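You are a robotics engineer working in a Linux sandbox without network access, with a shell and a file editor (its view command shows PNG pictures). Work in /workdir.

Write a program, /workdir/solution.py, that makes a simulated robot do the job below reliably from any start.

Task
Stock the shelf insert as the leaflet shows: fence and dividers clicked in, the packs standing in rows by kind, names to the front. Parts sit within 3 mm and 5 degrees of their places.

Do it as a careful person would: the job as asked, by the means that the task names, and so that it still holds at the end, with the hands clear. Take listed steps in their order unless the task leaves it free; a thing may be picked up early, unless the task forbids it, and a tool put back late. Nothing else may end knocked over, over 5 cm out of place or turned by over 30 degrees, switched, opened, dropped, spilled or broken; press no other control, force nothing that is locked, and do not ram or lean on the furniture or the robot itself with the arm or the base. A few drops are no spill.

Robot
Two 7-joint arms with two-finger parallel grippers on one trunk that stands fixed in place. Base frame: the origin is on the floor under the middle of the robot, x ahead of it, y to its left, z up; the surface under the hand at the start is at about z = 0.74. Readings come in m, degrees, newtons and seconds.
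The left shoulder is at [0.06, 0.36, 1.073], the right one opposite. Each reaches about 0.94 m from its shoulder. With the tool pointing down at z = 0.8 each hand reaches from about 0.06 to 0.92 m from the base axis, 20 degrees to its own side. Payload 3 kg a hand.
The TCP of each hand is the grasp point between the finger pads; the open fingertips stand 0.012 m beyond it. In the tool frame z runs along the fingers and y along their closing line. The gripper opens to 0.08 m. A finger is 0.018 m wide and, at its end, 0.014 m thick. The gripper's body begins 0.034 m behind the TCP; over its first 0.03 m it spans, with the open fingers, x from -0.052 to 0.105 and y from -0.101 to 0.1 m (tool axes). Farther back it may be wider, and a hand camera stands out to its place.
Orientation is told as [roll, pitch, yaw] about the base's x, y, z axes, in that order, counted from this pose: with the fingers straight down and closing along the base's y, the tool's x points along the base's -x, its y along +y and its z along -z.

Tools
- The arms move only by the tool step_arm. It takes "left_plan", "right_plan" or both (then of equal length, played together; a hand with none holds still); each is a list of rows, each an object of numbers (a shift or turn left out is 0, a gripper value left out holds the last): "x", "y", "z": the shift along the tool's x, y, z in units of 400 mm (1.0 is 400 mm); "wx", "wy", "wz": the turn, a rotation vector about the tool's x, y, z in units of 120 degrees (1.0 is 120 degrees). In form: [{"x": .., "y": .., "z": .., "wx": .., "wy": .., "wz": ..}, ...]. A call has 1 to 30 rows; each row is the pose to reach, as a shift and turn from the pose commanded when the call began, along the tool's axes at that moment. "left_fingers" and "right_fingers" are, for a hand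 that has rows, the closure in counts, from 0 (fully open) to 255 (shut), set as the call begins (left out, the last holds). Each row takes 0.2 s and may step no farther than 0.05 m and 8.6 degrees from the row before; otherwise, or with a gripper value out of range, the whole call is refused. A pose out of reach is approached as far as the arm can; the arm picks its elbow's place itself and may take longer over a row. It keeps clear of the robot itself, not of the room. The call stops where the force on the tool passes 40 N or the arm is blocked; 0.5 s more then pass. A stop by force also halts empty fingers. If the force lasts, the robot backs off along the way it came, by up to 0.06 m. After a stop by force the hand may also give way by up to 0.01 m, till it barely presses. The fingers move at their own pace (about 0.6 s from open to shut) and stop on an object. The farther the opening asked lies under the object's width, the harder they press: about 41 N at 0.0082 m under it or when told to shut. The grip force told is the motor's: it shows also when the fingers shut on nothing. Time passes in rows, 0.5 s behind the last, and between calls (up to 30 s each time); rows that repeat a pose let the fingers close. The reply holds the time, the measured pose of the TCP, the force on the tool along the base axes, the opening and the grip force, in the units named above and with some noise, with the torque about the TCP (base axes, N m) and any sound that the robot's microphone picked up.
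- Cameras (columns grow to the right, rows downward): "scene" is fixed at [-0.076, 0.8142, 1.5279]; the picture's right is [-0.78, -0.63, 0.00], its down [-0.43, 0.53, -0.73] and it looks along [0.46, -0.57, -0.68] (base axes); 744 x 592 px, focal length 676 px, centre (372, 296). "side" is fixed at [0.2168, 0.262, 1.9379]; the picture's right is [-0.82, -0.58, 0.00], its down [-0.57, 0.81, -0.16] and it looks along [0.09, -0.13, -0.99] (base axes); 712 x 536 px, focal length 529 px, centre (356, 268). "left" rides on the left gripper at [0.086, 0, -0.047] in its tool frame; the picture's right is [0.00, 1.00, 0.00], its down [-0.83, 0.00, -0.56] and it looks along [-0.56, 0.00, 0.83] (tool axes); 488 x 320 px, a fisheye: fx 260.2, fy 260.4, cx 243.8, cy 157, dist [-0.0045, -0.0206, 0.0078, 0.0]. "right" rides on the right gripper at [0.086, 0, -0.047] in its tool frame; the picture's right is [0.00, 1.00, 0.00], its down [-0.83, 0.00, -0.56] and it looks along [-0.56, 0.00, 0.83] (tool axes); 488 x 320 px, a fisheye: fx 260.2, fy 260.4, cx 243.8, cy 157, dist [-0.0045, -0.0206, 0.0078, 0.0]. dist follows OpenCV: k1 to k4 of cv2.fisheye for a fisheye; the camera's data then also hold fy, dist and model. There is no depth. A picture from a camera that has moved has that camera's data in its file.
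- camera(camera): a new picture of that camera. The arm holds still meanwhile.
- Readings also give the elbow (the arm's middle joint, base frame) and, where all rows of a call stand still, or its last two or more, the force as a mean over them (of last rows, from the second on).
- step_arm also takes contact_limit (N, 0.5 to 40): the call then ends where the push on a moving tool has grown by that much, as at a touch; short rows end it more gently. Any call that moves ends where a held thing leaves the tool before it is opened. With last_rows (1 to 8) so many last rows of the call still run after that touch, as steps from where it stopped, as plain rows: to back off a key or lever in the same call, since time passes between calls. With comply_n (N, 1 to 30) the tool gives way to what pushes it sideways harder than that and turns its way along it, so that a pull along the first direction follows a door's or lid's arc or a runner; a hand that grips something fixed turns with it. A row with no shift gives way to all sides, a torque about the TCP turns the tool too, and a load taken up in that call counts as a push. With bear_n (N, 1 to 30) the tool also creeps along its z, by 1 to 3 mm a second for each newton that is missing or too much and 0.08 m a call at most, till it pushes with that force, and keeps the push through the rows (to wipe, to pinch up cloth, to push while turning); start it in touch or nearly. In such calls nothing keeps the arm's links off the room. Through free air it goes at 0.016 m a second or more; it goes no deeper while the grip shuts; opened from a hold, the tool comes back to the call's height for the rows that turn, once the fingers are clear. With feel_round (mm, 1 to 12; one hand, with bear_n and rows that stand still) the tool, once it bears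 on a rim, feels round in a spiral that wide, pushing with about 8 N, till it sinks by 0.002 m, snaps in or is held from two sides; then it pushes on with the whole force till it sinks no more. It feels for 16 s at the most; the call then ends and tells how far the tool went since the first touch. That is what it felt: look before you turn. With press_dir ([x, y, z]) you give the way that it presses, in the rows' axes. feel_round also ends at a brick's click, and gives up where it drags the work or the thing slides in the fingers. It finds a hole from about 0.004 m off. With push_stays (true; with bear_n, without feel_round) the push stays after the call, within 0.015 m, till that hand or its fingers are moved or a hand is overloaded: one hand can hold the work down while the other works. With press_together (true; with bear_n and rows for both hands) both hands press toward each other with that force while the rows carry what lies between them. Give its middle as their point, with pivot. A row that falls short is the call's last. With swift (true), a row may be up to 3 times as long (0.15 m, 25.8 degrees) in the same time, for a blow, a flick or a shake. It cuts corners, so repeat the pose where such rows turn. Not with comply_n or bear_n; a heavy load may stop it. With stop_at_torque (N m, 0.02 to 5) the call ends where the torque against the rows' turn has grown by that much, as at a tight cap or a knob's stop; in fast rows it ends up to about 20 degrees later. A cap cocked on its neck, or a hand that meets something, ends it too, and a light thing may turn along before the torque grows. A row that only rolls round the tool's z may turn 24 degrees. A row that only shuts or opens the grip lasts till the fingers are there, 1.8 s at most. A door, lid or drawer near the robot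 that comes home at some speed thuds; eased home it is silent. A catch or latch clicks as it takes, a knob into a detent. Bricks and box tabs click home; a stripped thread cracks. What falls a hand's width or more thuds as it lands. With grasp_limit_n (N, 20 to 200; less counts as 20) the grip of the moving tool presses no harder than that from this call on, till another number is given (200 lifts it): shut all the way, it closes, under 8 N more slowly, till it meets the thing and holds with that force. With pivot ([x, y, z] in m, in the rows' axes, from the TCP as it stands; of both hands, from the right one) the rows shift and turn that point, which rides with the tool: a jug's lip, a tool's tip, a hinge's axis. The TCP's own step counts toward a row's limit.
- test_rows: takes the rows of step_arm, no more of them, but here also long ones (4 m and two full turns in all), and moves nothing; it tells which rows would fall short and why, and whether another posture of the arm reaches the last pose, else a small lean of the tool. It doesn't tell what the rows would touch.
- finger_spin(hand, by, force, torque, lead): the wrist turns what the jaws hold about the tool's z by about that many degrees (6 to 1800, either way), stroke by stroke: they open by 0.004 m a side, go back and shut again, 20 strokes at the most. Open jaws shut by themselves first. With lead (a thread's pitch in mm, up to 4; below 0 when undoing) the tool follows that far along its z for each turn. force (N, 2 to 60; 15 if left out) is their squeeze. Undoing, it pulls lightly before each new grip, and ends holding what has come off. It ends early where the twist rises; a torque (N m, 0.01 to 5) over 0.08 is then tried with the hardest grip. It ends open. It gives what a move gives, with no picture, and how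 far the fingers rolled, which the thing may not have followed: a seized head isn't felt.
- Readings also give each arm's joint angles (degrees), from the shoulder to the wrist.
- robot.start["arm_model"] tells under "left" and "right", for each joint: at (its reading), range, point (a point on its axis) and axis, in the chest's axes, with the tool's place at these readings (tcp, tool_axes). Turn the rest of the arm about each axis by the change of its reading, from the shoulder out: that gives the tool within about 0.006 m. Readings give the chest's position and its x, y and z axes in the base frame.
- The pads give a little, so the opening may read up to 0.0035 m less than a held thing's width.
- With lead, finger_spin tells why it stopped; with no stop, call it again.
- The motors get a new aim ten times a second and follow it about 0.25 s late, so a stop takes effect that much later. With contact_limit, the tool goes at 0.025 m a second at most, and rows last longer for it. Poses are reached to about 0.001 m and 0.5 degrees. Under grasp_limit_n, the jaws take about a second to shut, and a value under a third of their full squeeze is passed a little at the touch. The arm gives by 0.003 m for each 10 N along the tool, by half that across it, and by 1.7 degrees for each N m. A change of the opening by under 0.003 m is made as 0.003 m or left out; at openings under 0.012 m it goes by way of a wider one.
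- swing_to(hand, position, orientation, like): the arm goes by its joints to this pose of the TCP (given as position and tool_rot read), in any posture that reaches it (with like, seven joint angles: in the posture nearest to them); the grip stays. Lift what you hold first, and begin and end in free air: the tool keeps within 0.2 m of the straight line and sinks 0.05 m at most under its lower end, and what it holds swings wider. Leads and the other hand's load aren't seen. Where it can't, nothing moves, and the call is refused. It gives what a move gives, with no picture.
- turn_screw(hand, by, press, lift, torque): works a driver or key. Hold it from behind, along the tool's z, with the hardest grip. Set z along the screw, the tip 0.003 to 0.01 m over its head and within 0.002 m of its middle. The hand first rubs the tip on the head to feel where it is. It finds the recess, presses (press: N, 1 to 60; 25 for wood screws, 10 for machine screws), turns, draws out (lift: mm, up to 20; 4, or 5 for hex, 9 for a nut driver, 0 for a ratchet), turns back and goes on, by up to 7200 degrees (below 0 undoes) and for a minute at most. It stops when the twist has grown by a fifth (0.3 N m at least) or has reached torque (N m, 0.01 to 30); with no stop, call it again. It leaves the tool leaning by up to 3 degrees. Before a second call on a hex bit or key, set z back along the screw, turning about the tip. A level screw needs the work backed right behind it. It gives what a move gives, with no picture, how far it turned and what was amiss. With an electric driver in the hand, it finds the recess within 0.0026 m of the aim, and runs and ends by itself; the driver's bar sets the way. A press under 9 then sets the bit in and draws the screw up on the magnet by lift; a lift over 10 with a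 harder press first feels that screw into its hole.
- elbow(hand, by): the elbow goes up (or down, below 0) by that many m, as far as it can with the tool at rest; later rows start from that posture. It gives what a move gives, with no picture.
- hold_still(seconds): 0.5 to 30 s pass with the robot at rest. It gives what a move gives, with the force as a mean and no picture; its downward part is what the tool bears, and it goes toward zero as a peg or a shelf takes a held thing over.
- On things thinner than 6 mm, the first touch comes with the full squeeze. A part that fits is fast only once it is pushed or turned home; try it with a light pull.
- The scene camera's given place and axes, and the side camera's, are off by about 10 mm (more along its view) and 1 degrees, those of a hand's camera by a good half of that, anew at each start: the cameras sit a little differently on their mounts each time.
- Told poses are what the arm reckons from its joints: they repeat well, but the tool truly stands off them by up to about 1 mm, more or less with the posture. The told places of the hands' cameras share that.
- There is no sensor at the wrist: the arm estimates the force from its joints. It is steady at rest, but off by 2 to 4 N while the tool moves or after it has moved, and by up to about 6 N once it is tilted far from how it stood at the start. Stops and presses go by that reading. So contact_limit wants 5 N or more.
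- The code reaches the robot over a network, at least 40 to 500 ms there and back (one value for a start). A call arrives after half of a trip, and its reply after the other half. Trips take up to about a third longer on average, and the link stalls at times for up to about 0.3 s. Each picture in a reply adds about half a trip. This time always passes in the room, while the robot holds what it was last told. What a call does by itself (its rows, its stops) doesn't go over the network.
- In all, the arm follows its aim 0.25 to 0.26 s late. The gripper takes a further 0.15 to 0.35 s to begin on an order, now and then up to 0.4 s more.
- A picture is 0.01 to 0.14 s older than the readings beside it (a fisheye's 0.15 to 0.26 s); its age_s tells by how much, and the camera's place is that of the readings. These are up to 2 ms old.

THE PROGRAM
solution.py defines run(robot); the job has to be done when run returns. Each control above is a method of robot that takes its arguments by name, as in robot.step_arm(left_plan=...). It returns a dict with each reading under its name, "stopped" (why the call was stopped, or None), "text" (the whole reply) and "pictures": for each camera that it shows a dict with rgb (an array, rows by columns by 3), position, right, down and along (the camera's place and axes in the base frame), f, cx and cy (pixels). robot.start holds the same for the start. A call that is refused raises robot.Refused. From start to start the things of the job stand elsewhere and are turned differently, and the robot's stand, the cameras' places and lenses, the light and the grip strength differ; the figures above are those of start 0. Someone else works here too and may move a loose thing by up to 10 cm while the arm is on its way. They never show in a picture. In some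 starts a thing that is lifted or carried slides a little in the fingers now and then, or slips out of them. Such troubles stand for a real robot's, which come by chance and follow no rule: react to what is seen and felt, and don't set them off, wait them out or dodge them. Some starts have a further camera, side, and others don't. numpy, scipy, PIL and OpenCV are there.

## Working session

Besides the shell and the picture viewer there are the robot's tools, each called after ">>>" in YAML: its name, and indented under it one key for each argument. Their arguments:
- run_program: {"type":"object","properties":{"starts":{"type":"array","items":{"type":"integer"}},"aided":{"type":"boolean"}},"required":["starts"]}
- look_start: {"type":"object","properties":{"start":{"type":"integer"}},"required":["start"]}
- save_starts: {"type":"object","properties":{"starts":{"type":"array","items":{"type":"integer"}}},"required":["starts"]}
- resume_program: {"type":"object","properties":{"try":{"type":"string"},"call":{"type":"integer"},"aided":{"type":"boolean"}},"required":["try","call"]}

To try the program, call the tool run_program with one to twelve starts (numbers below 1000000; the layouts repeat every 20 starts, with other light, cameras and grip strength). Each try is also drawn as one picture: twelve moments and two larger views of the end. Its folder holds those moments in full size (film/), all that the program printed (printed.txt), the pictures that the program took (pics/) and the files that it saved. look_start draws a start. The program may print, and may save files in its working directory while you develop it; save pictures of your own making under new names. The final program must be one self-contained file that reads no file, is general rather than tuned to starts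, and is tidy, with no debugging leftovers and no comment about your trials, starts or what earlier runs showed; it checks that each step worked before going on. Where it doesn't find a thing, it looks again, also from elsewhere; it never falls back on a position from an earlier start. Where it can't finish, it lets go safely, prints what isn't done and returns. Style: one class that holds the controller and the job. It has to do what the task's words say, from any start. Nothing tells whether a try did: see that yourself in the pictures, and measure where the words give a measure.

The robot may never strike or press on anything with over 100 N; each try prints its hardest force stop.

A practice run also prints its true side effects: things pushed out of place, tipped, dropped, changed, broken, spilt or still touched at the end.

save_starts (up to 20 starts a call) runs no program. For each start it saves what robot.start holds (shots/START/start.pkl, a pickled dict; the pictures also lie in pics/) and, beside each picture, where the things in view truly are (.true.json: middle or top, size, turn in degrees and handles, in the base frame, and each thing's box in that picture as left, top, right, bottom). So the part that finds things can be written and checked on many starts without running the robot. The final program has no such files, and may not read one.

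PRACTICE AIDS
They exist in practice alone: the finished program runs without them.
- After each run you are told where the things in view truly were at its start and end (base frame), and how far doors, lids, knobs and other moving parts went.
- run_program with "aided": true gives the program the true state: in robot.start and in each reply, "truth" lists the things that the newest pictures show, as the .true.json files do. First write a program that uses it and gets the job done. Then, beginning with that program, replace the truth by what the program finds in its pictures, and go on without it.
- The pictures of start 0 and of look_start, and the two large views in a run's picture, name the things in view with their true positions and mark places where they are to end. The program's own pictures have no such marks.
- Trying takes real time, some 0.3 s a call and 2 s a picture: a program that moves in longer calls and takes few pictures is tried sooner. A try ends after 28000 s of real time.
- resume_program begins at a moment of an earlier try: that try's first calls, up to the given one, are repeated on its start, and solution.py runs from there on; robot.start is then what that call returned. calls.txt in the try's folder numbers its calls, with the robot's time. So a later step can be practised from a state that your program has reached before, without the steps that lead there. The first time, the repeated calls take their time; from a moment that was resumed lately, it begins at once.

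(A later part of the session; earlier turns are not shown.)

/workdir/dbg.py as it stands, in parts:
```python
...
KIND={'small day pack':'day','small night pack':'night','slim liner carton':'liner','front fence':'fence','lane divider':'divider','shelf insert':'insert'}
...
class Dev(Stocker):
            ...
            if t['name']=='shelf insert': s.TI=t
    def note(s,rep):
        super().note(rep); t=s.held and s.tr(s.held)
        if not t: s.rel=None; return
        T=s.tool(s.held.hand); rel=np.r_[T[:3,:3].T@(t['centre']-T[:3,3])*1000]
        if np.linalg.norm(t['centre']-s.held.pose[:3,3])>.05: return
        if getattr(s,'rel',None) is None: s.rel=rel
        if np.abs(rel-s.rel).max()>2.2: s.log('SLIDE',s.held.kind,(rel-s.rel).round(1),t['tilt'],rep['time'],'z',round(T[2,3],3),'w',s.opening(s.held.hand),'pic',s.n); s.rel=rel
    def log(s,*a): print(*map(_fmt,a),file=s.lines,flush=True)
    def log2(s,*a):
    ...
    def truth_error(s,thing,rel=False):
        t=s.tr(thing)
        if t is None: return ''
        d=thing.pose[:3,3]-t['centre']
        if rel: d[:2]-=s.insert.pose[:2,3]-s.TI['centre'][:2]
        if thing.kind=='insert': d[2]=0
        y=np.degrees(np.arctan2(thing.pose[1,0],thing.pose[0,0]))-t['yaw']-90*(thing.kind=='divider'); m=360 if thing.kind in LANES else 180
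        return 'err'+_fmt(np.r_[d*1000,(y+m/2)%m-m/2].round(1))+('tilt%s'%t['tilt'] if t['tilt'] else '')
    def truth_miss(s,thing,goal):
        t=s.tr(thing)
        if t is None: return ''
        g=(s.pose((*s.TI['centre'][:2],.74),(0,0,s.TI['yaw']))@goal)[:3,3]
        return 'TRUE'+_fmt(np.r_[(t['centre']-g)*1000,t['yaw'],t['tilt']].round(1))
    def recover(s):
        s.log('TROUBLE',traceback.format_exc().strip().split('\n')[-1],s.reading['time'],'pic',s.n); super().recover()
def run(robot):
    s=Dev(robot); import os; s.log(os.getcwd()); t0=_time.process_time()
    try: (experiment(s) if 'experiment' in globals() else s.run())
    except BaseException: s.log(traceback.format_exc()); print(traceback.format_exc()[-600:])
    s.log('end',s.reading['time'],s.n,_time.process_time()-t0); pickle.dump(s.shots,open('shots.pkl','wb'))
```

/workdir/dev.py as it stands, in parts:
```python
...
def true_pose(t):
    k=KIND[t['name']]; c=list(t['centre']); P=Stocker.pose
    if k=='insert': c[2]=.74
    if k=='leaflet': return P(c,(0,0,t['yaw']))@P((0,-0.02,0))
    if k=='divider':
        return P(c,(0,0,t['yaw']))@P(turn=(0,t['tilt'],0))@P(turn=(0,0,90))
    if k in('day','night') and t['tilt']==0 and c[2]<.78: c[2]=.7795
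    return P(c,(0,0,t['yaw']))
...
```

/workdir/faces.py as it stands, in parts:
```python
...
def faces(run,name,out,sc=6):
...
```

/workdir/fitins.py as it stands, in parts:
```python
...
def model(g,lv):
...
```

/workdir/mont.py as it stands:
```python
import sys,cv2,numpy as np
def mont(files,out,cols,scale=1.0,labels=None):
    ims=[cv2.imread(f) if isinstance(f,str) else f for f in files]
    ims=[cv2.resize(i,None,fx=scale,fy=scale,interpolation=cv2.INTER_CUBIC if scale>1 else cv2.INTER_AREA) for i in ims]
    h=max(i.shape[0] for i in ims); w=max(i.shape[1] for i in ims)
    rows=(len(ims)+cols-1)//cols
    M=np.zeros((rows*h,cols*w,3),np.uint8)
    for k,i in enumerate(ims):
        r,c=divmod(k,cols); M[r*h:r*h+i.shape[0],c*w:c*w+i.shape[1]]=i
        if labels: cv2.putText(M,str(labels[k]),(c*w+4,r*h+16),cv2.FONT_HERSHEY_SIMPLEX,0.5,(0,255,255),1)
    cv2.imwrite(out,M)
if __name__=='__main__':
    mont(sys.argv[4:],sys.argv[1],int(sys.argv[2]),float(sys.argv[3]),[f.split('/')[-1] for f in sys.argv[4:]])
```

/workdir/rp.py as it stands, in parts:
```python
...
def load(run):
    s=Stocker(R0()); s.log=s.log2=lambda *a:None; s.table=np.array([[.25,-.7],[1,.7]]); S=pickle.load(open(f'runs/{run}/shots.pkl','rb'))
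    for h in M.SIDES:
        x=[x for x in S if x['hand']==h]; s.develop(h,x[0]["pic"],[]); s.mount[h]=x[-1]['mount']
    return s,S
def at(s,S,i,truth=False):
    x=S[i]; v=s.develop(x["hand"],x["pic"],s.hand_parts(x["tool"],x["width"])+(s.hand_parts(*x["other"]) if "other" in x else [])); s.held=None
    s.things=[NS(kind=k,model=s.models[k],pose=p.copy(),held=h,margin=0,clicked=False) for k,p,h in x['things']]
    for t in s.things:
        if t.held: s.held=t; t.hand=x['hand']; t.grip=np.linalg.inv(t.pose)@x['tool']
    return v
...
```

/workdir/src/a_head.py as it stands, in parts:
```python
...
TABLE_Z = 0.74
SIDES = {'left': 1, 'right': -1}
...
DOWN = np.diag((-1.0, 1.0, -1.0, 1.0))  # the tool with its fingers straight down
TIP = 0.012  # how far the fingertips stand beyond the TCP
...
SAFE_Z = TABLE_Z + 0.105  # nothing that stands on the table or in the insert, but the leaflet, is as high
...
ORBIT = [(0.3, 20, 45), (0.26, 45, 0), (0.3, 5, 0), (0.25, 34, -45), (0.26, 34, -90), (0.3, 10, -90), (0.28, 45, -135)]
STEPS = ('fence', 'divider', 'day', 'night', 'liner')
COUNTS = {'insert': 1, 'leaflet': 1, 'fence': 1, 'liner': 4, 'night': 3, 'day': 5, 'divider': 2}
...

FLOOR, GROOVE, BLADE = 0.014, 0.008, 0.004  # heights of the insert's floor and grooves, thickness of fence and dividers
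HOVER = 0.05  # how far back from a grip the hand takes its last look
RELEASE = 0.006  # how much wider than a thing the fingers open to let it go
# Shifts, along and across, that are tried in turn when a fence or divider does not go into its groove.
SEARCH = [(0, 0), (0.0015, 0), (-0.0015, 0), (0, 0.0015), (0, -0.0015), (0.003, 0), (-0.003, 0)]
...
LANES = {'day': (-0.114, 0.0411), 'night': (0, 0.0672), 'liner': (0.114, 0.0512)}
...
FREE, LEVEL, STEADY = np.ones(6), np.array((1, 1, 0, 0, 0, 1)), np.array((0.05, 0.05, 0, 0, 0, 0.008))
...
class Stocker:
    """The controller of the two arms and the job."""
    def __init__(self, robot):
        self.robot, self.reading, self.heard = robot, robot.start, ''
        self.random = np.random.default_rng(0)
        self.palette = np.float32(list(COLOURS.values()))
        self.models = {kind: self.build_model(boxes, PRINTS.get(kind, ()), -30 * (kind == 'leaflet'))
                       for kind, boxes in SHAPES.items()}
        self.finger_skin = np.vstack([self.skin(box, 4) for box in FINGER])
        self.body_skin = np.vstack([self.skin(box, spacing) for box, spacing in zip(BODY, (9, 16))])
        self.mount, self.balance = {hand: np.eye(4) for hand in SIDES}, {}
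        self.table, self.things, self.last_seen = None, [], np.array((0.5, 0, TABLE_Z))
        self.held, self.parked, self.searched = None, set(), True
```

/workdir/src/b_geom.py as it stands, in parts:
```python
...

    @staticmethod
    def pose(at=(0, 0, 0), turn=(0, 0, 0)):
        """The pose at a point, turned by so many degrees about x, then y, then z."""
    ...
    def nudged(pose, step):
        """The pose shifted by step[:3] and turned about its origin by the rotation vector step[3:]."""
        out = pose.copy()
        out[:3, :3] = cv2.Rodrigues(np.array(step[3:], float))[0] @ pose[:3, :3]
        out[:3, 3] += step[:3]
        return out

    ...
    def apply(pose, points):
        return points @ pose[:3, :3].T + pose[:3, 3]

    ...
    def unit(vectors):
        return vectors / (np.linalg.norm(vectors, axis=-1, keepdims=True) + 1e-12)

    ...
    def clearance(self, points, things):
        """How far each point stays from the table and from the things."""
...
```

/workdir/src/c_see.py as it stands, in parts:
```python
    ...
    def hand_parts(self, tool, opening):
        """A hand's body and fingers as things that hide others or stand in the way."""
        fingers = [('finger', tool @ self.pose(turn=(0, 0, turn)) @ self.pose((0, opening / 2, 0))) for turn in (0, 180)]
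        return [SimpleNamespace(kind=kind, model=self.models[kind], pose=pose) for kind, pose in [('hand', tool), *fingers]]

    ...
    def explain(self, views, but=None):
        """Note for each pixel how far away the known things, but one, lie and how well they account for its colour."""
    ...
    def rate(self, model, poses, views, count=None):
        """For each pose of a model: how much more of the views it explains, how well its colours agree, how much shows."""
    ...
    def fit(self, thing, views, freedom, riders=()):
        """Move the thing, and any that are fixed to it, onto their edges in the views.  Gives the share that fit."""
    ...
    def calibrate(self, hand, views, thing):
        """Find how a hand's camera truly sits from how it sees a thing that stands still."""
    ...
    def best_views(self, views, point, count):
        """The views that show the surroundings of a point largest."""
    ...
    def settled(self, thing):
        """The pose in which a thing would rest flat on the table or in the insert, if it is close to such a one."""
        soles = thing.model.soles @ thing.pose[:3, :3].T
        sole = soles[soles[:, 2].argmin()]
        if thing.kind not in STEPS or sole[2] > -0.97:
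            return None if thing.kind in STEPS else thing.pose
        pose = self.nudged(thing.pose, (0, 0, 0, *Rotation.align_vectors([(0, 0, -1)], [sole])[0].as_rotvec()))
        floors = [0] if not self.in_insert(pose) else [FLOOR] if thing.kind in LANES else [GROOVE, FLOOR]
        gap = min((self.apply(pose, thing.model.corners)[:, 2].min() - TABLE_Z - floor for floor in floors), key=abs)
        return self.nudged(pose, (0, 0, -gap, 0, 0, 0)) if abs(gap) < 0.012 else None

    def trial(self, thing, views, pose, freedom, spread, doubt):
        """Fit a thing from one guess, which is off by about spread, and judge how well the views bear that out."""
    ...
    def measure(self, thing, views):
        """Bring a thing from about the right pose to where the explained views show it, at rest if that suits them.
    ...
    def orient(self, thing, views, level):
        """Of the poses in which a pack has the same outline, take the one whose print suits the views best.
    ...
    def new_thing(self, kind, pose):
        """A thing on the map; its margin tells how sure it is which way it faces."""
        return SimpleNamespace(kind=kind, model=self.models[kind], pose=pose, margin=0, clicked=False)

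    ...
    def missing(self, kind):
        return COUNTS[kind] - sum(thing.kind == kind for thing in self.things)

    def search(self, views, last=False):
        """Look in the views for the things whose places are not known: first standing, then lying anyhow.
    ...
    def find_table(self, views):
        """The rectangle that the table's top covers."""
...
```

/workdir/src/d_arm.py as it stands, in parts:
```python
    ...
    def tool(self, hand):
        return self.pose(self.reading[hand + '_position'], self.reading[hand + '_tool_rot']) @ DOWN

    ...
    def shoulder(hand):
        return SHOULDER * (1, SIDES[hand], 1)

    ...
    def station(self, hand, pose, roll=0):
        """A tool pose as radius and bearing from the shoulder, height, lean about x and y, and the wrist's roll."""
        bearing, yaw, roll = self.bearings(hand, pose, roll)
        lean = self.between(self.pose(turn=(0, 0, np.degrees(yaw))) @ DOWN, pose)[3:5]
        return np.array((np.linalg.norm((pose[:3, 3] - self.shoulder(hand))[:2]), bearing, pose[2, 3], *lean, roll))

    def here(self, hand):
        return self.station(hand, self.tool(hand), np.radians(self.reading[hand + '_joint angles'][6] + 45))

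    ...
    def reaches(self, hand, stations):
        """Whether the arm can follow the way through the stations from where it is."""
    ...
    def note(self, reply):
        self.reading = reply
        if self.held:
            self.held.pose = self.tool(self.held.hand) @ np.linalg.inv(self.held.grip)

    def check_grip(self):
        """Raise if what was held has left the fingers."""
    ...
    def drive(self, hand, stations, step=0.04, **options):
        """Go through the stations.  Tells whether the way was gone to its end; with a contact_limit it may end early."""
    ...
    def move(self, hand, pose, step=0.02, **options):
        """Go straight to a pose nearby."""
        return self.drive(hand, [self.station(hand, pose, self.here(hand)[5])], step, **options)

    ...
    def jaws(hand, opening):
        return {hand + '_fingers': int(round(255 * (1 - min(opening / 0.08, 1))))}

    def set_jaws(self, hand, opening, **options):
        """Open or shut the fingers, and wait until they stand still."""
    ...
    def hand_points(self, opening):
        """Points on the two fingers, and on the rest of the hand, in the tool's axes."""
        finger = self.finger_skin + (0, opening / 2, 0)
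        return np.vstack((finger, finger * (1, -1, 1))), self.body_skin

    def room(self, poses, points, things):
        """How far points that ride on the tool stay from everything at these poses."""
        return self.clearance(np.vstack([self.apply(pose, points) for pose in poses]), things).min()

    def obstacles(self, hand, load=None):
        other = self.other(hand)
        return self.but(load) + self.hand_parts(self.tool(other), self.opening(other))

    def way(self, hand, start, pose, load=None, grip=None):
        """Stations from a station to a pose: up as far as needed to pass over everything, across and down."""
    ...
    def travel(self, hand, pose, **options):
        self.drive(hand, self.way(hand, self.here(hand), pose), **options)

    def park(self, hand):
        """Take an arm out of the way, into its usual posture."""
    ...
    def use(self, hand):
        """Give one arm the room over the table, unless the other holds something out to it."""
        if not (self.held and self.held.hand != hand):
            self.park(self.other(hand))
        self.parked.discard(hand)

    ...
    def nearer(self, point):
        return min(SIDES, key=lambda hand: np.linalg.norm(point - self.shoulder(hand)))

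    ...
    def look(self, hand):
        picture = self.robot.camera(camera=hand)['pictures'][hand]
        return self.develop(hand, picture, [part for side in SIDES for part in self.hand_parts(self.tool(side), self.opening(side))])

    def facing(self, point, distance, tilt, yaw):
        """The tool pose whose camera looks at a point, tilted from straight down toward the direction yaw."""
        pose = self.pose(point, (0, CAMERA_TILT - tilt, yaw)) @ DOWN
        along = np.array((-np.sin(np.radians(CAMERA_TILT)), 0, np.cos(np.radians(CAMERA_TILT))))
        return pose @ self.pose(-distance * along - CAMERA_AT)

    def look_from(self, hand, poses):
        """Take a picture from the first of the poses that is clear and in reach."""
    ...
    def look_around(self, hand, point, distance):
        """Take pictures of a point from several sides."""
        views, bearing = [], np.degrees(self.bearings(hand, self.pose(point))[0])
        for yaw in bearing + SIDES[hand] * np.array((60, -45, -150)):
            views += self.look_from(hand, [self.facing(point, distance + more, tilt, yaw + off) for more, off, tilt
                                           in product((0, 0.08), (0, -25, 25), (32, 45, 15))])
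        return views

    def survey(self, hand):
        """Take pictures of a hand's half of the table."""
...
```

```bash
cd /workdir && cat > src/e_plan.py <<'E'

    # ------------------------------------------------------------------ the map of things

    @property
    def insert(self):
        return next(thing for thing in self.things if thing.kind == 'insert')

    def but(self, thing):
        return [other for other in self.things if other is not thing]

    def loose(self):
        """The things that may move without notice."""
        return [thing for thing in self.but(self.held) if thing.kind in STEPS and not thing.clicked]

    def forget(self, thing):
        self.things, self.last_seen, self.searched = self.but(thing), thing.pose[:3, 3], False

    def in_insert(self, pose):
        return (np.abs((np.linalg.inv(self.insert.pose) @ pose)[:2, 3]) < self.insert.model.high[:2]).all()

    def remeasure(self, thing, views):
        """Measure a known thing anew, if the views show its place, or forget it if it is gone.  Tells if it is kept."""
        self.explain(views, thing)
        if self.rate(thing.model, thing.pose[None], views)[2][0] < 0.05:
            return True
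        before = thing.pose
        if self.measure(thing, views).seen:
            return True
        self.log('GONE', thing.kind, before[:3, 3].round(3), thing.marks)
        thing.pose = before
        self.forget(thing)
        return False

    def recheck(self, views):
        """Forget the loose things that the views should show and do not.  Tells whether all are still there."""
        self.explain(views)
        count = len(self.things)
        for thing in self.loose():
            _, agreement, shown = self.rate(thing.model, thing.pose[None], views)
            if shown[0] > 0.12 and agreement[0] < 0.35:
                self.log('UNSEEN', thing.kind, thing.pose[:3, 3].round(3), agreement, shown)
                self.forget(thing)
        return len(self.things) == count

    def anchor(self, views, freedom=STEADY):
        """Measure the insert anew, and let what is in it follow."""
        insert = self.insert
        contents = [(thing, np.linalg.inv(insert.pose) @ thing.pose) for thing in self.but(insert)
                    if thing is not self.held and self.in_insert(thing.pose)]
        before = insert.pose
        share = self.fit(insert, views, freedom, [thing for thing, _ in contents if thing.clicked])
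        self.log('anchor', round(share, 2), (self.between(before, insert.pose)[[0, 1, 5]] * (1000, 1000, 57.3)).round(2), self.truth_error(insert))
        if share < 0.45:
            self.explain(views, insert)
            found = self.trial(insert, views, before, LEVEL, 0.03, 0)
            insert.pose = found.pose if found.sure else before
        for thing, seat in contents:
            thing.pose = insert.pose @ seat

    def find_in_lanes(self, views):
        """See whether packs that are not on the map stand in their places."""
        for kind in LANES:
            for place in self.open_places(kind) if self.missing(kind) else ():
                thing = self.new_thing(kind, self.insert.pose @ place)
                self.explain(views)
                near = self.best_views(views, thing.pose[:3, 3], 4)
                found = self.trial(thing, near, thing.pose, LEVEL, 0.003, 0)
                if found.seen and found.gain > 0.35 * found.shown and found.mark > 0.3 and self.missing(kind):
                    self.things.append(thing)

    def find_all(self):
        """Look for the things whose places are not known: near where one was last seen, then everywhere."""
        point, views = np.r_[self.last_seen[:2], TABLE_Z + 0.03], []
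        hand = self.nearer(point)
        sources = [lambda: self.look_around(hand, point, 0.3), lambda: self.survey(hand),
                   lambda: self.survey(self.other(hand))]
        for source in sources:
            views += source()
            if np.linalg.norm(point - self.insert.pose[:3, 3]) < 0.25:
                self.anchor(self.best_views(views, self.insert.pose[:3, 3], 4), LEVEL)
            self.recheck(views)
            for thing in self.loose():
                if np.linalg.norm(thing.pose[:3, 3] - point) < 0.16:
                    self.remeasure(thing, self.best_views(views, thing.pose[:3, 3], 4))
            self.find_in_lanes(views)
            self.search(views, source is sources[-1])
            if not any(map(self.missing, COUNTS)):
                break
        self.searched = True

    # ------------------------------------------------------------------ places

    def places(self, kind):
        """Where the things of a kind belong, in the insert's axes, from the front to the back."""
        height = self.models[kind].high[2]
        if kind == 'fence':
            return [self.pose((0, -0.0915, GROOVE + height))]
        if kind == 'divider':
            return [self.pose((x, 0.019, GROOVE + height), (0, 0, 90)) for x in (-0.057, 0.057)]
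        x, pitch = LANES[kind]
        return [self.pose((x, 0.0153 + (row - (COUNTS[kind] - 1) / 2) * pitch, FLOOR + height))
                for row in range(COUNTS[kind])]

    def likenesses(self, kind, place):
        """The poses in which a thing fills a place: fence and dividers fit either way round."""
        return [place @ self.pose(turn=(0, 0, turn)) for turn in ((0,) if kind in LANES else (0, 180))]

    def miss(self, thing, place):
        """By how many m and degrees a thing misses a place."""
        steps = [self.between(thing.pose, self.insert.pose @ pose) for pose in self.likenesses(thing.kind, place)]
        return np.linalg.norm(steps[0][:3]), np.degrees(min(np.linalg.norm(step[3:]) for step in steps))

    def place_of(self, thing, tolerance=NEARLY):
        """The place that a thing fills, or None."""
        if thing.kind in LANES or thing.clicked:
            for place in self.places(thing.kind):
                if np.less(self.miss(thing, place), NEARLY if thing.clicked else tolerance).all():
                    return place
        return None

    def open_places(self, kind):
        filled = [self.place_of(thing) for thing in self.but(self.held) if thing.kind == kind]
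        return [place for place in self.places(kind) if not any(np.array_equal(place, other) for other in filled)]

    def spare_places(self, thing, hand, posture, shun=None):
        """Poses, in the insert's axes, in which to set a thing down on the table in a posture, with their costs.

        They keep well away from the point to shun.
        """
        taken = np.vstack([self.apply(other.pose, other.model.points[:200])[:, :2] for other in self.but(thing)])
        spots = np.array(list(product(*(np.arange(low + 0.08, high - 0.08, 0.02) for low, high in self.table.T))))
        free = cKDTree(taken).query(spots)[0]
        away = {side: np.linalg.norm(spots - self.shoulder(side)[:2], axis=1) for side in SIDES}
        worth = np.minimum(free, 0.16) * 4 - np.abs(away[hand] - 0.52) - 0.5 * away[self.other(hand)]
        worth[(free < 0.06) | (away[hand] > 0.76)] = -np.inf
        if shun is not None:
            worth[np.linalg.norm(spots - shun[:2], axis=1) < 0.24] = -np.inf
        goals = []
        while len(goals) < 60 and np.isfinite(worth.max()):
            spot = spots[worth.argmax()]
            for yaw in range(0, 360, 30):
                pose = self.pose(turn=(0, 0, yaw)) @ posture
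                pose[:3, 3] = *spot, TABLE_Z - (thing.model.corners @ pose[2, :3]).min()
                outline = self.apply(pose, np.vstack((thing.model.corners, thing.model.points[:100])))[:, :2]
                if ((outline > self.table[0] + 0.025) & (outline < self.table[1] - 0.025)).all() and (
                        np.linalg.norm(outline[:, None] - taken[::3], axis=2).min() > 0.03):
                    goals.append((np.linalg.inv(self.insert.pose) @ pose, -2 * worth.max()))
            worth[np.linalg.norm(spots - spot, axis=1) < 0.07] = -np.inf
        return goals

    # ------------------------------------------------------------------ planning

    def grips(self, kind, final):
        """Ways to hold a thing, as tool poses in its axes.  It may be taken askew, as the fingers set it straight.

        For the final move it is held from above.  A fence or divider is held by its blade, or else by its foot.
        """
        half, pack = self.models[kind].high, kind in LANES
        if final:
            shifts, angles = (0, 0.012) if pack else (0, 0.03, 0.06), (0, 12, -12, 24, -24)
        else:
            shifts, angles = (0, 0.024) if pack else (0, 0.06, 0.8 * half[0]), range(0, 360, 15)
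        for axis in (1,) if final else (1, 2):
            foot = axis == 2 and not pack
            width = 2 * half[axis] if pack else FOOT if foot else BLADE
            depths = (0.0053,) if foot else (0.016, 0.011) if not pack else (0.02, 0.015, 0.01) if final else (0.026, 0.018, 0.012)
            for angle, sense, shift, depth in product(angles, (1, -1), {*shifts, *np.negative(shifts)}, depths):
                closing, aim = np.eye(3)[axis] * sense, np.array((shift, 0, foot * (FOOT / 2 - half[2])))
                along = np.eye(3)[0] * np.sin(np.radians(angle)) - np.eye(3)[3 - axis] * np.cos(np.radians(angle))
                entry = ((half + np.sign(along) * aim) / (np.abs(along) + 1e-9)).min()
                pose = np.eye(4)
                pose[:3] = np.transpose((np.cross(closing, along), closing, along, aim - along * (entry - depth + TIP)))
                for skew in (0,) if pack or foot else (0, 9, -9, 18, -18):
                    cost = abs(shift) * 8 - depth * 30 + abs(skew) / 15 + self.random.uniform(0, 0.4) * self.setbacks
                    yield SimpleNamespace(pose=pose, taken=pose @ self.pose(turn=(skew, 0, 0)), width=width, depth=depth,
                                          cost=cost, openings={})

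    def hand_fits(self, pose, opening, things):
        """Whether the hand can come to a pose along its fingers without touching anything."""
        fingers, body = self.hand_points(opening)
        poses = [pose @ self.pose((0, 0, -back)) for back in (0, 0.025, 0.05)]
        return self.room(poses, fingers, things) > 0.0005 and self.room(poses, body, things) > 0.004

    def pick_opening(self, thing, grip, things):
        """How far to open the fingers to come around a thing among others, or None if there is no room for this grip."""
        if (self.room([thing.pose @ grip.taken], self.body_skin, [thing]) > 0.003
                and self.room([thing.pose @ grip.pose], self.hand_points(grip.width + 0.002)[0], [thing]) > 0):
            for opening in np.minimum(grip.width + np.array((0.018, 0.009)), 0.08):
                if self.hand_fits(thing.pose @ grip.taken, opening, things):
                    return opening
        return None

    def release_pose(self, thing, grip, goal):
        """The tool pose at which to let go of a thing at a goal, or None if there is no room.

        The packs in a lane stand too close for a finger to pass between.  So a pack is set on its edge, leaning
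        away from its neighbour, and rocks upright as the fingers leave.  Failing that, it is let go a little higher.
        """
        goal, half, opening = self.insert.pose @ goal, thing.model.high, grip.width + RELEASE
        others, in_lane = self.but(thing), thing.kind in LANES and self.in_insert(goal)
        near = [other for other in others if np.linalg.norm((other.pose - goal)[:3, 3]) < other.model.radius + 0.1]
        body = thing.model.points[thing.model.points[:, 2] > 0.008 - half[2]]
        lifts = np.arange(0, 0.015, 0.001) if in_lane and grip.depth < 0.011 else (0,)
        for lift, lean in product(lifts, LEANS if in_lane else (0,)):
            edge = self.pose((0, -np.sign(lean) * half[1], -half[2]))
            pose = goal @ edge @ self.pose((0, 0, lift), (lean, 0, 0)) @ np.linalg.inv(edge)
            if self.room([pose @ grip.pose], self.hand_points(opening)[0], near) > 0.0008 and (
                    not in_lane or self.room([pose], body, near) > 0.001):
                return pose @ grip.pose if self.hand_fits(pose @ grip.pose, opening, others) else None
        return None

    def effort(self, hand, poses):
        """What it costs to bring the tool to poses; leaning it to point back at the shoulder costs most."""
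        lean, strain = np.degrees(np.arccos(np.clip(-poses[..., 2, 2], -1, 1))), self.strain(hand, poses)
        outward = (self.unit(poses[..., :2, 3] - self.shoulder(hand)[:2]) * poses[..., :2, 2]).sum(-1)
        return np.where((lean < 76) & (strain < 1.05), strain ** 4 + lean / 25 + (lean / 45) ** 2 * (1 - outward), np.inf)

    def may_take(self, hand, thing, grip):
        """Whether a hand has room for a grip."""
        if hand not in grip.openings:
            things = self.obstacles(hand, thing) if self.held else self.but(thing)
            grip.openings[hand] = self.pick_opening(thing, grip, things)
        return grip.openings[hand] is not None

    def carries(self, hand, thing, grip, pose):
        """Whether an arm reaches a thing with a grip and can then bring the tool to a pose."""
        self.use(hand)
        pick = thing.pose @ grip.taken
        stations = self.way(hand, self.here(hand), pick @ self.pose((0, 0, -HOVER)))
        stations.append(self.station(hand, pick, stations[-1][5]))
        return self.reaches(hand, stations + self.way(hand, stations[-1], pose, thing, grip.pose))

    def plan(self, thing, goals, final=False):
        """The easiest way to take a thing to one of the goals, which are given for each hand with their costs."""
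        grips, options = list(self.grips(thing.kind, final)), []
        for hand in filter(goals.get, goals):
            poses, costs = (np.array(column) for column in zip(*goals[hand]))
            for grip in grips:
                cost = grip.cost + self.effort(hand, thing.pose @ grip.taken)
                if cost < np.inf:
                    totals = cost + costs + self.effort(hand, self.insert.pose @ poses @ grip.pose)
                    options += [(totals[index], hand, grip, poses[index]) for index in np.argsort(totals)[:12]
                                if totals[index] < np.inf]
        clear = (option for option in sorted(options, key=lambda option: option[0])
                 if self.may_take(option[1], thing, option[2]) and self.release_pose(thing, *option[2:]) is not None)
        for tests, (cost, hand, grip, goal) in enumerate(islice(clear, 24 if final else 60)):
            if self.carries(hand, thing, grip, self.release_pose(thing, grip, goal)):
                self.log('plan', hand, round(cost, 2), tests, grip.width, grip.depth, grip.pose[:3, 3].round(3), (thing.pose @ grip.taken)[:3, 2].round(2), self.release_pose(thing, grip, goal)[:3, 2:].T.round(3))
                return SimpleNamespace(hand=hand, grip=grip, goal=goal, final=final)
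        self.log('no plan', final, len(options))
        return None

    def plan_aside(self, thing, posture, hands=SIDES, shun=None):
        return self.plan(thing, {hand: self.spare_places(thing, hand, posture, shun) for hand in hands})

    def plan_handover(self, thing):
        """A way to hold a thing out in the air, so that the other hand can take it from its top side."""
        grips = list(self.grips(thing.kind, False))
        seconds = [grip for grip in grips if grip.pose[2, 2] < -0.45 and grip.depth > 0.015 and grip.pose[0, 3] != 0
                   and np.array_equal(grip.pose, grip.taken)]
        airs = np.tile(self.pose(HANDOVER_AT), (1500, 1, 1))
        airs[:, :3, :3] = Rotation.from_quat(self.random.normal(size=(len(airs), 4))).as_matrix()

        def efforts(hand, grip):
            tools = airs @ grip.pose
            return self.effort(hand, tools) + np.where(SIDES[hand] * tools[:, 1, 2] < -0.3, 0, np.inf)

        options = []
        for hand in SIDES:
            takes = np.array([efforts(self.other(hand), second) + second.cost for second in seconds])
            for grip in grips:
                cost = grip.cost + self.effort(hand, thing.pose @ grip.taken)
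                if cost < np.inf and self.may_take(hand, thing, grip):
                    totals = 2 * cost + efforts(hand, grip) + takes
                    options += [(row.min(), hand, grip, second, airs[row.argmin()]) for row, second in zip(totals, seconds)
                                if row.min() < np.inf and grip.pose[0, 3] * second.pose[0, 3] < 0]

        def apart(grip, second, air):
            parts = self.hand_parts(air @ grip.pose, grip.width)
            return self.room([air @ second.pose], np.vstack(self.hand_points(second.width + 0.018)), parts) > 0.012

        clear = (option for option in sorted(options, key=lambda option: option[0]) if apart(*option[2:]))
        for tests, (cost, hand, grip, second, air) in enumerate(islice(clear, 40)):
            if self.carries(hand, thing, grip, air @ grip.pose):
                self.log('handover', hand, round(cost, 2), tests, grip.width, grip.depth, grip.pose[:3, 2:].T.round(3), second.pose[:3, 2:].T.round(3), (air @ grip.pose)[:3, 2].round(2), (air @ second.pose)[:3, 2].round(2))
                return SimpleNamespace(hand=hand, grip=grip, air=air)
        self.log('no handover', len(options))
        return None
E
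cat > src/f_job.py <<'E'

    # ------------------------------------------------------------------ handling

    def confirm(self, thing, views, new):
        """Measure a thing in the views.  Raises if the new ones among them show that it, or another, is gone."""
        if not self.recheck(new) or not self.remeasure(thing, views):
            raise RuntimeError('something is not where it was')

    def examine(self, thing, least=1):
        """Look closely at a thing, at least so many times: where it is and which way it faces.  Gives the views."""
        hand, point = self.nearer(thing.pose[:3, 3]), thing.pose[:3, 3]
        length = thing.pose[:2, 0 if abs(thing.pose[2, 0]) < 0.8 else 2]
        across, views, seen_from = np.degrees(np.arctan2(length[1], length[0])) + 90, [], []
        tilts = (42, 30) if thing.kind in LANES and not self.in_insert(thing.pose) else (20, 32)
        for turns in (0, 180), (180, 0, 145, -145, 35, -35), (90, -90, 55, -55, 125, -125), (-90, 90, -55, 55):
            poses = [self.facing(point, 0.15 + 1.1 * thing.model.radius + more, tilt, across + turn)
                     for more, tilt, turn in product((0, 0.06), tilts, turns)]
            poses = [pose for pose in poses if all(pose[:2, 1] @ other[:2, 1] < 0.9 for other in seen_from)]
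            new = self.look_from(hand, sorted(poses, key=lambda pose: self.strain(hand, pose) > 0.85))
            if not new:
                continue
            views, seen_from = views + new, seen_from + [self.tool(hand)]
            self.confirm(thing, views, new)
            upright = thing.pose[2, 2] > 0.99
            margin = self.orient(thing, views, upright)
            self.log('examine', thing.kind, thing.marks, margin, self.truth_error(thing, self.in_insert(thing.pose)))
            if margin > 0.025 and len(views) >= max(least, 1 if upright and thing.kind in LANES else 2):
                thing.margin = 0.03
                break
        return views

    def feel(self, hand, pose, step=0.02):
        """Go toward a pose nearby until something is in the way.  Gives the distance that is left."""
        for _ in range(2):
            self.move(hand, pose, step, contact_limit=8)
            left = np.linalg.norm(self.between(self.tool(hand), pose)[:3])
            if left < 0.003:
                break
        return left

    def withdraw(self, hand):
        self.move(hand, self.tool(hand) @ self.pose((0, 0, -HOVER)))

    def pick(self, thing, plan, views):
        """Take a thing as planned, from where it rests or from the other hand, after a last look at it."""
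        hand, grip, planned, giver = plan.hand, plan.grip, thing.pose, self.held and self.held.hand
        opening = grip.openings[hand]
        self.travel(hand, thing.pose @ grip.taken @ self.pose((0, 0, -HOVER)), **self.jaws(hand, opening))
        view = self.look(hand)
        if giver:
            self.explain([view], thing)
            if not self.measure(thing, [view]).sure:
                thing.pose = planned
        else:
            self.confirm(thing, [view], [view])
            if np.linalg.norm(self.between(planned, thing.pose)[:3]) > 0.012:
                raise RuntimeError(f'the {thing.kind} has moved')
            self.confirm(thing, [view] + views, [])
        self.log('hover', thing.marks, self.truth_error(thing), (self.between(planned, thing.pose) * np.repeat((1000, 57.3), 3)).round(1))
        pose = thing.pose @ grip.taken
        self.move(hand, pose @ self.pose((0, 0, -0.036)))
        blocked = self.feel(hand, pose) > 0.003
        if blocked:
            self.log('short', self.between(self.tool(hand), pose).round(4), self.reading['stopped'])
        else:
            self.set_jaws(hand, 0, grasp_limit_n=30 if thing.kind in LANES else 200)
        if blocked or not max(0.001, grip.width - 0.005) < self.opening(hand) < grip.width + 0.004:
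            self.log('width', self.opening(hand))
            self.set_jaws(hand, opening)
            self.withdraw(hand)
            raise RuntimeError(f'the fingers did not take the {thing.kind}')
        if giver:
            self.set_jaws(giver, thing.grip.openings[giver])
        else:
            thing.taken_from = thing.pose
        thing.hand, thing.width, thing.grip, self.held = hand, self.opening(hand), grip, thing
        if giver:
            self.withdraw(giver)
            self.park(giver)
        self.look(hand)

    def aim(self, goal):
        """Look at the insert, if the held thing is to go there.  Gives the tool pose at which to let go."""
        thing = self.held
        if self.in_insert(self.insert.pose @ goal):
            self.anchor([self.look(thing.hand)])
        self.log('held', self.truth_error(thing, True))
        pose = self.release_pose(thing, thing.grip, goal)
        if pose is None:
            raise RuntimeError(f'there is no room to set the {thing.kind} down')
        return pose

    def click_in(self, goal):
        """Lower the held fence or divider into its groove and press it home."""
        hand, seat = self.held.hand, self.aim(goal)
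        for along, across in SEARCH:
            pose = self.nudged(seat, (*(self.insert.pose @ goal)[:3, :2] @ (along, across), 0, 0, 0))
            self.move(hand, self.raised(pose, 0.03))
            self.heard = ''
            self.move(hand, self.raised(pose, -0.002), 0.003, contact_limit=7)
            height = self.tool(hand)[2, 3] - seat[2, 3]
            self.log('touch', along, across, round(height, 4), self.reading[hand + '_force'], self.truth_error(self.held, True))
            if height < 0.009:
                self.move(hand, self.raised(pose, -0.014), 0.002, contact_limit=28)
                self.log('press', self.reading[hand + '_force'], 'snap' in self.heard, round(self.tool(hand)[2, 3] - seat[2, 3], 4))
                if 'snap' in self.heard:
                    self.held.clicked = True
                    return
        raise RuntimeError(f'the {self.held.kind} does not click in')

    def put(self, goal, final=False):
        """Carry the held thing to a goal, set it down there and check how it stands."""
        thing, hand = self.held, self.held.hand
        stations = self.way(hand, self.here(hand), self.aim_blind(goal), thing, thing.grip.pose)
        self.drive(hand, stations[:-1] or stations, 0.03)
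        pose = self.aim(goal)
        self.move(hand, self.raised(pose, self.tool(hand)[2, 3] - pose[2, 3]))
        if final and thing.kind not in LANES:
            self.move(hand, self.raised(pose, 0.045))
            self.click_in(goal)
        else:
            if self.feel(hand, self.raised(pose, 0.004)) > 0.008:
                raise RuntimeError(f'something is in the way of the {thing.kind}')
            self.move(hand, pose if final else self.raised(pose, -0.002), 0.002, contact_limit=8)
            self.log('down', round(self.tool(hand)[2, 3] - pose[2, 3], 4))
            self.look(hand)
        self.held, thing.pose = None, self.insert.pose @ goal
        self.set_jaws(hand, thing.grip.width + RELEASE)
        self.withdraw(hand)
        view = self.look(hand)
        if final:
            self.anchor([view])
        if not thing.clicked:
            self.remeasure(thing, [view])
        self.log('PUT', thing.kind, thing.marks, np.round(self.miss(thing, goal), 4), self.truth_error(thing, True), self.truth_miss(thing, goal))

    def aim_blind(self, goal):
        pose = self.release_pose(self.held, self.held.grip, goal)
        if pose is None:
            raise RuntimeError(f'there is no room to set the {self.held.kind} down')
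        return pose

    def put_aside(self):
        """Set the held thing down on a free part of the table, upright or as it was taken."""
        thing, hand = self.held, self.held.hand
        self.use(hand)
        goals = self.spare_places(thing, hand, np.eye(4))
        if thing.taken_from[2, 2] < 0.99:
            goals += self.spare_places(thing, hand, thing.taken_from)
        goals.sort(key=lambda goal: goal[1] + self.random.uniform(0, self.setbacks)
                   + self.effort(hand, self.insert.pose @ goal[0] @ thing.grip.pose))
        for goal, _ in goals[:30]:
            pose = self.release_pose(thing, thing.grip, goal)
            if pose is not None and self.reaches(hand, self.way(hand, self.here(hand), pose, thing, thing.grip.pose)):
                return self.put(goal)
        self.put(np.linalg.inv(self.insert.pose) @ thing.taken_from)

    def hand_over(self, thing, plan, views):
        """Stand a thing up by passing it from one hand to the other."""
        self.pick(thing, plan, views)
        self.drive(plan.hand, self.way(plan.hand, self.here(plan.hand), plan.air @ plan.grip.pose, thing, plan.grip.pose), 0.03)
        onward = self.plan_aside(thing, np.eye(4), [self.other(plan.hand)])
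        if not onward:
            raise RuntimeError(f'the other hand cannot take the {thing.kind}')
        self.pick(thing, onward, [])
        self.put(onward.goal)

    def slide(self, thing, goal):
        """Move a pack by a little, with the fingertips pressed on its top."""
        hand, goal = self.nearer(thing.pose[:3, 3]), self.insert.pose @ goal
        step = self.between(thing.pose, goal)
        trailing = -0.006 * np.clip(step[:3] @ thing.pose[:3, 1] / 0.002, -1, 1)
        touches = [self.pose((0, trailing, thing.model.high[2] + TIP), (0, 0, turn)) @ DOWN for turn in (90, -90)]
        touch = min(touches, key=lambda touch: self.strain(hand, thing.pose @ touch))
        self.use(hand)
        self.travel(hand, self.raised(thing.pose @ touch, 0.015), **self.jaws(hand, 0.03))
        self.move(hand, self.raised(thing.pose @ touch, -0.006), 0.002, contact_limit=7)
        press = self.tool(hand)[2, 3] - (thing.pose @ touch)[2, 3] - self.press
        self.move(hand, self.raised(thing.pose @ touch, press), 0.002)
        self.move(hand, self.raised(goal @ touch, press), 0.001)
        self.log('slide', (step * np.repeat((1000, 57.3), 3)).round(1), round(press, 4), self.reading[hand + '_force'])
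        self.move(hand, self.raised(self.tool(hand), 0.012), 0.002)

    # ------------------------------------------------------------------ the job

    def get_bearings(self):
        """Survey the table, calibrate both cameras on the insert and find everything else."""
        views = {'left': self.survey('left')}
        self.find_table(views['left'])
        guesses = list(islice(self.guesses('insert', views['left'], True), 3))
        if not guesses:
            raise RuntimeError('the insert was not found')
        insert = max(guesses, key=lambda guess: guess.trial.gain * (1 + guess.trial.mark))
        for hand, side in SIDES.items():
            views[hand] = views.get(hand) or self.survey(hand)
            for distance, tilt, yaw in ORBIT:
                views[hand] += self.look_from(hand, [self.facing(insert.pose[:3, 3] + (-0.02, 0, 0.01), distance, tilt, yaw * side)])
        ways_round = [insert.pose @ self.pose(turn=(0, 0, turn)) for turn in (0, 180)]
        for insert.pose in sorted(ways_round, key=lambda pose: -pose[0, 1]):
            self.mount = {hand: np.eye(4) for hand in SIDES}
            shares = [self.calibrate(hand, views[hand], insert) for hand in SIDES]
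            self.log('calibrated', shares, self.truth_error(insert))
            if min(shares) > 0.65:
                self.things = [insert]
                self.find_table(views['left'] + views['right'])
                self.search(views['left'] + views['right'])
                self.searched = not any(map(self.missing, COUNTS))
                return
        raise RuntimeError('the insert was not found')

    def next_thing(self):
        """What to handle next: whatever is amiss in the insert, else a thing of the kind whose turn it is."""
        waiting = [thing for thing in self.loose() if self.place_of(thing, EXACTLY) is None and thing.slides < 5]
        amiss = [thing for thing in waiting if self.in_insert(thing.pose)]
        if amiss:
            return max(amiss, key=lambda thing: thing.pose[2, 3] + (self.place_of(thing) is None))
        for kind in filter(self.open_places, STEPS):
            goal = (self.insert.pose @ self.open_places(kind)[0])[:3, 3]
            return min((thing for thing in waiting if thing.kind == kind), default=None, key=lambda thing: (
                thing.pose[2, 2] < 0.99, thing.tries, np.linalg.norm(thing.pose[:3, 3] - goal)))
        return None

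    def stock(self, thing):
        """Bring a thing to its place or, failing that, a step nearer to it."""
        self.log('==', thing.kind, thing.pose[:3, 3].round(3), self.reading['time'], 'pic', self.n)
        thing.tries += 1
        views = self.examine(thing, 3 if self.in_insert(thing.pose) else 1)
        if (place := self.place_of(thing)) is not None:
            if self.place_of(thing, EXACTLY) is None:
                thing.slides += 1
                self.slide(thing, place)
            return
        plan, places = None, self.open_places(thing.kind)
        if places and not any(map(self.open_places, STEPS[:STEPS.index(thing.kind)])):
            place = places[0] if thing.kind in LANES else min(places, key=lambda place: self.miss(thing, place)[0])
            goals = [(pose, 0) for pose in self.likenesses(thing.kind, place)]
            plan = self.plan(thing, dict.fromkeys(SIDES, goals), True)
        plan = plan or self.plan_aside(thing, np.eye(4))
        if not plan and thing.pose[2, 2] < 0.99:
            if handover := self.plan_handover(thing):
                return self.hand_over(thing, handover, views)
            if (rest := self.settled(thing)) is not None and thing.tries % 2:
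                plan = self.plan_aside(thing, rest)
        if not plan:
            return self.make_room(thing)
        self.pick(thing, plan, [view for view in views if view.hand == plan.hand or thing.kind not in LANES])
        self.put(plan.goal, plan.final)

    def make_room(self, thing):
        """Move a neighbour away from a thing that the hands cannot get at."""
        def distance(other):
            return self.clearance(self.apply(thing.pose, thing.model.points[:100]) + (0, 0, 0.02), [other], 0.2).min()

        for other in sorted(self.loose(), key=lambda other: np.linalg.norm((other.pose - thing.pose)[:2, 3])):
            if (other is not thing and other.pose[2, 2] > 0.99 and not self.in_insert(other.pose)
                    and np.linalg.norm((other.pose - thing.pose)[:2, 3]) < thing.model.radius + 0.15):
                views = self.examine(other)
                if plan := self.plan_aside(other, np.eye(4), shun=thing.pose[:3, 3]):
                    self.pick(other, plan, views)
                    return self.put(plan.goal)
        raise RuntimeError(f'there is no way to take the {thing.kind}')

    def inspect(self):
        """Look at the stocked insert and measure everything in it once more."""
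        views = []
        for kind in LANES:
            point = (self.insert.pose @ self.places(kind)[COUNTS[kind] // 2])[:3, 3]
            views += self.look_around(self.nearer(point), point, 0.26)
        self.anchor(views, LEVEL)
        for thing in self.loose():
            before = thing.pose
            if self.remeasure(thing, self.best_views(views, thing.pose[:3, 3] + (0, 0, 0.03), 4)):
                self.log('final', thing.kind, thing.marks, (self.between(before, thing.pose)[:2] * 1000).round(1), self.truth_error(thing, True), self.place_of(thing, EXACTLY) is not None)

    def recover(self):
        """After a trouble: get the hands clear and set down what is held."""
        self.check_grip()
        for hand in SIDES:
            if hand not in self.parked and not (self.held and self.held.hand == hand) and self.tool(hand)[2, 3] < SAFE_Z + 0.03:
                self.withdraw(hand)
        if self.held:
            self.put_aside()

    def run(self):
        inspected = troubled = False
        for _ in range(ROUNDS):
            try:
                if troubled:
                    self.recover()
                troubled = False
                if not self.things:
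                    self.get_bearings()
                elif not self.searched:
                    self.find_all()
                elif thing := self.next_thing():
                    self.stock(thing)
                    self.setbacks = 0
                elif any(map(self.open_places, STEPS)):
                    self.setbacks += 3
                    self.searched = False
                elif not inspected:
                    self.inspect()
                    inspected = True
                else:
                    break
            except (RuntimeError, self.robot.Refused) as trouble:
                print(f'Trouble: {trouble}.')
                self.log('TROUBLE', str(trouble)[:110], self.reading['time'], 'pic', self.n)
                troubled, self.setbacks = True, self.setbacks + 1
            if self.setbacks > 8:
                break
        for hand in SIDES:
            self.park(hand)


def run(robot):
    Stocker(robot).run()
E
python - <<'E'
def sub(p,a,b,n=1):
    s=open(p).read(); assert s.count(a)>=1,(p,a); open(p,'w').write(s.replace(a,b))
A,B,C,D,F='src/a_head.py','src/b_geom.py','src/c_see.py','src/d_arm.py','src/f_job.py'
sub(A,"FLOOR, GROOVE, BLADE = 0.014, 0.008, 0.004  # heights of the insert's floor and grooves, thickness of fence and dividers",
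"FLOOR, GROOVE = 0.014, 0.008  # heights of the insert's floor and grooves\nBLADE, FOOT = 0.004, 0.006  # thicknesses of the blade and the foot of fence and dividers")
sub(A,"# Shifts, along","""LEANS = (0, *range(-2, -13, -1), *range(3, 13, 3))  # degrees by which a pack may lean forward as it is set down
NEARLY, EXACTLY = (0.012, 12), (0.0022, 3.5)  # m and degrees: a pack is at its place; it needs no correction
HANDOVER_AT = (0.52, 0, 1.05)
ROUNDS = 70  # how many steps the job may take
# Shifts, along""")
sub(A,"self.searched = None, set(), True","self.searched, self.setbacks = None, set(), True, 0")
sub(B,"    @staticmethod\n    def between",'''    def raised(self, pose, by):
        return self.nudged(pose, (0, 0, by, 0, 0, 0))

    @staticmethod
    def between''')
sub(C,"margin=0, clicked=False)","margin=0, clicked=False,\n                               tries=0, slides=0)")
sub(C,"if thing.kind not in STEPS or sole[2] > -0.97:\n            return None if thing.kind in STEPS else thing.pose","if thing.kind not in STEPS or sole[2] > -0.97:\n            return None if thing.kind in STEPS else thing.pose")
sub(D,"@ np.linalg.inv(self.held.grip)","@ np.linalg.inv(self.held.grip.pose)")
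sub(F,'''        def distance(other):
            return self.clearance(self.apply(thing.pose, thing.model.points[:100]) + (0, 0, 0.02), [other], 0.2).min()

''','')
s=open('dbg.py').read()
i=s.index("    def note(s,rep)"); j=s.index("    def log(s"); s=s[:i]+s[j:]
i=s.index("    def recover(s)"); j=s.index("def run(robot)"); s=s[:i]+s[j:]
s=s.replace("s.n=0\n","s.n=0; s.press=.0025\n")
s=s.replace("def run(robot):\n    s=Dev","def print(*a,**k):\n    if 'file' in k or not str(a[0]).startswith('Trouble'): __import__('builtins').print(*a,**k)\ndef run(robot):\n    s=Dev")
s=s.replace("print(traceback.format_exc()[-600:])","print(traceback.format_exc()[-200:])")
open('dbg.py','w').write(s)
E
./mk.sh; cat t5.py
```

```text
from dev import *
from itertools import islice
import collections
ST=collections.defaultdict(list)
for run in [RUNS[int(i)] for i in sys.argv[1]]:
    s=blank(); D=pickle.load(open(f'runs/{run}/shots.pkl','rb')); t0=time.time(); L=[]; s.log=lambda *a:L.append(a)
    S=[x for x in D['shots'] if x['tag'] in('survey','ins')]; V=[mkview(s,x) for x in S]; SV=[v for v in V if v.sh['tag']=='survey']
    s.find_table(SV[:8])
    G=list(islice(s.guesses('insert',SV[:8],True),3)); ins=max(G,key=lambda t:t.marks[0]*t.marks[1]); print(run,'',end=' '); L.clear()
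    s.things=[ins]; P0=ins.pose
    for fl in(0,180):
        ins.pose=P0@s.pose(turn=(0,0,fl)); s.mount={h:np.eye(4) for h in M.SIDES}
        sh=[round(float(s.calibrate(h,[v for v in V if v.hand==h],ins)),2) for h in M.SIDES]; print(sh,end=' ')
        if min(sh)>.65: break
    s.find_table(SV); print(s.table.round(2).ravel())
    s.search(SV)
    T=[thing(s,t) for x in S for t in x['truth']]
    for t in s.things:
        c=[u for u in T if u.kind==t.kind]
        if not c or t.kind=='leaflet': print('  ',t.kind,t.pose[:3,3].round(3),t.pose[2,:3].round(2),*t.marks); continue
        u=min(c,key=lambda u:np.linalg.norm(u.pose[:3,3]-t.pose[:3,3])); e=s.between(u.pose,t.pose); a=np.degrees(np.linalg.norm(e[3:]))
        if t.kind in('fence','divider'): a=min(a,np.degrees(np.linalg.norm(s.between(u.pose@s.pose(turn=(0,0,180)),t.pose)[3:])))
        if a>3 or np.linalg.norm(e[:3])>.004: print('  BAD',t.kind,(e[:3]@u.pose[:3,:3]*1000).round(1),a.round(1),*t.marks,getattr(t,'flip',0))
        else: ST[t.kind].append([*np.abs(e[:3]@u.pose[:3,:3]*1000),a,*t.marks,getattr(t,'flip',0)])
    for a in L:
        if not a[2] and a[4][2]>.25: print('   rejected',*a[:4],*a[4],a[5])
    print('  missing',[k for k in M.COUNTS if s.missing(k)],round(time.time()-t0))
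for k,v in ST.items(): v=np.array(v); print(k,len(v),'max err',v[:,:4].max(0).round(1),'min marks',v[:,4:].min(0).round(3),'med',np.median(v[:,4:],0).round(2))
```

```bash
cd /workdir && cat > b1.py <<'E'
from rp import *
import collections
ST=collections.defaultdict(list)
def terr(s,t,T):
    c=[u for u in T if KIND[u['name']]==t.kind]
    if not c: return None
    u=true_pose(min(c,key=lambda u:np.linalg.norm(u['centre']-t.pose[:3,3]))); e=s.between(u,t.pose); a=np.degrees(np.linalg.norm(e[3:]))
    if t.kind in('fence','divider'): a=min(a,np.degrees(np.linalg.norm(s.between(u@s.pose(turn=(0,0,180)),t.pose)[3:])))
    return np.r_[e[:3]@u[:3,:3]*1000,a]
if __name__=='__main__':
  for run in sys.argv[1:]:
    s,S=load(run); t0=time.time(); n=next(i for i,x in enumerate(S) if len(x['things'])>1)
    V=[at(s,S,i) for i in range(n)]; it=iter(V); s.things=[]; s.mount={h:np.eye(4) for h in M.SIDES}; s.truth_error=lambda *a:0
    s.survey=lambda h:[next(it) for _ in range(8)]
    def lf(h,p,V=V,it=it): return [next(it)]
    s.look_from=lf
    if n!=30: print(run,n); continue
    s.get_bearings(); T=[t for x in S[:n] for t in x['truth']]
    for t in s.things:
        e=terr(s,t,T) if t.kind!='leaflet' else None
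        if e is None: continue
        if np.linalg.norm(e[:3])>4 or e[3]%180>3 and e[3]<177: print('  BAD',run,t.kind,e.round(1),*t.marks)
        else: ST[t.kind].append([*np.abs(e[:3]),*t.marks])
    print(run[-2:],[k for k in M.COUNTS if s.missing(k)],round(time.time()-t0),end='; ')
  print()
  for k,v in ST.items(): v=np.array(v); print(k,len(v),'max err',v[:,:3].max(0).round(1),'min marks',v[:,3:].min(0).round(2),'med',np.median(v[:,3:],0).round(2))
E
export OMP_NUM_THREADS=1; python b1.py 014_start4{1,2,3,4,5,6} > /tmp/o1 2>&1 & python b1.py 014_start49 014_start5{2,3,4,5,7} > /tmp/o2 2>&1; wait; cat /tmp/o1 /tmp/o2
```

```text
41 [] 27; 42 [] 26; 43 [] 26; 44 ['leaflet', 'day'] 46; 45 [] 28; 46 [] 28; 
insert 6 max err [1.2 2.5 0. ] min marks [ 0.77  0.79  0.18  1.15 -0.    0.  ] med [0.78 0.8  0.3  1.3  0.   0.  ]
fence 6 max err [1.8 0.5 0. ] min marks [ 0.8   0.82  0.77  0.91 -0.    0.  ] med [0.82 0.85 0.86 1.1  0.   0.  ]
liner 24 max err [2.2 1.2 0. ] min marks [0.59 0.64 0.78 0.7  0.41 0.  ] med [0.78 0.82 0.93 0.94 0.55 0.  ]
night 18 max err [1.9 1.6 0. ] min marks [0.54 0.67 0.45 0.81 0.57 0.  ] med [0.66 0.78 0.54 1.02 0.69 0.  ]
day 26 max err [1.9 1.5 0. ] min marks [0.64 0.71 0.56 0.82 0.5  0.  ] med [0.8  0.84 0.72 1.03 0.75 0.  ]
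divider 12 max err [2.4 1.3 0. ] min marks [0.76 0.83 0.68 1.04 0.   0.  ] med [0.8  0.86 0.82 1.18 0.   0.  ]
Traceback (most recent call last):
  File "/workdir/b1.py", line 1, in <module>
    from rp import *
  File "/workdir/rp.py", line 1, in <module>
    from dev import *
  File "/workdir/dev.py", line 7, in <module>
    from sol_dev import Stocker,Rotation
ImportError: cannot import name 'Stocker' from 'sol_dev' (/tmp/sol_dev.py)
```

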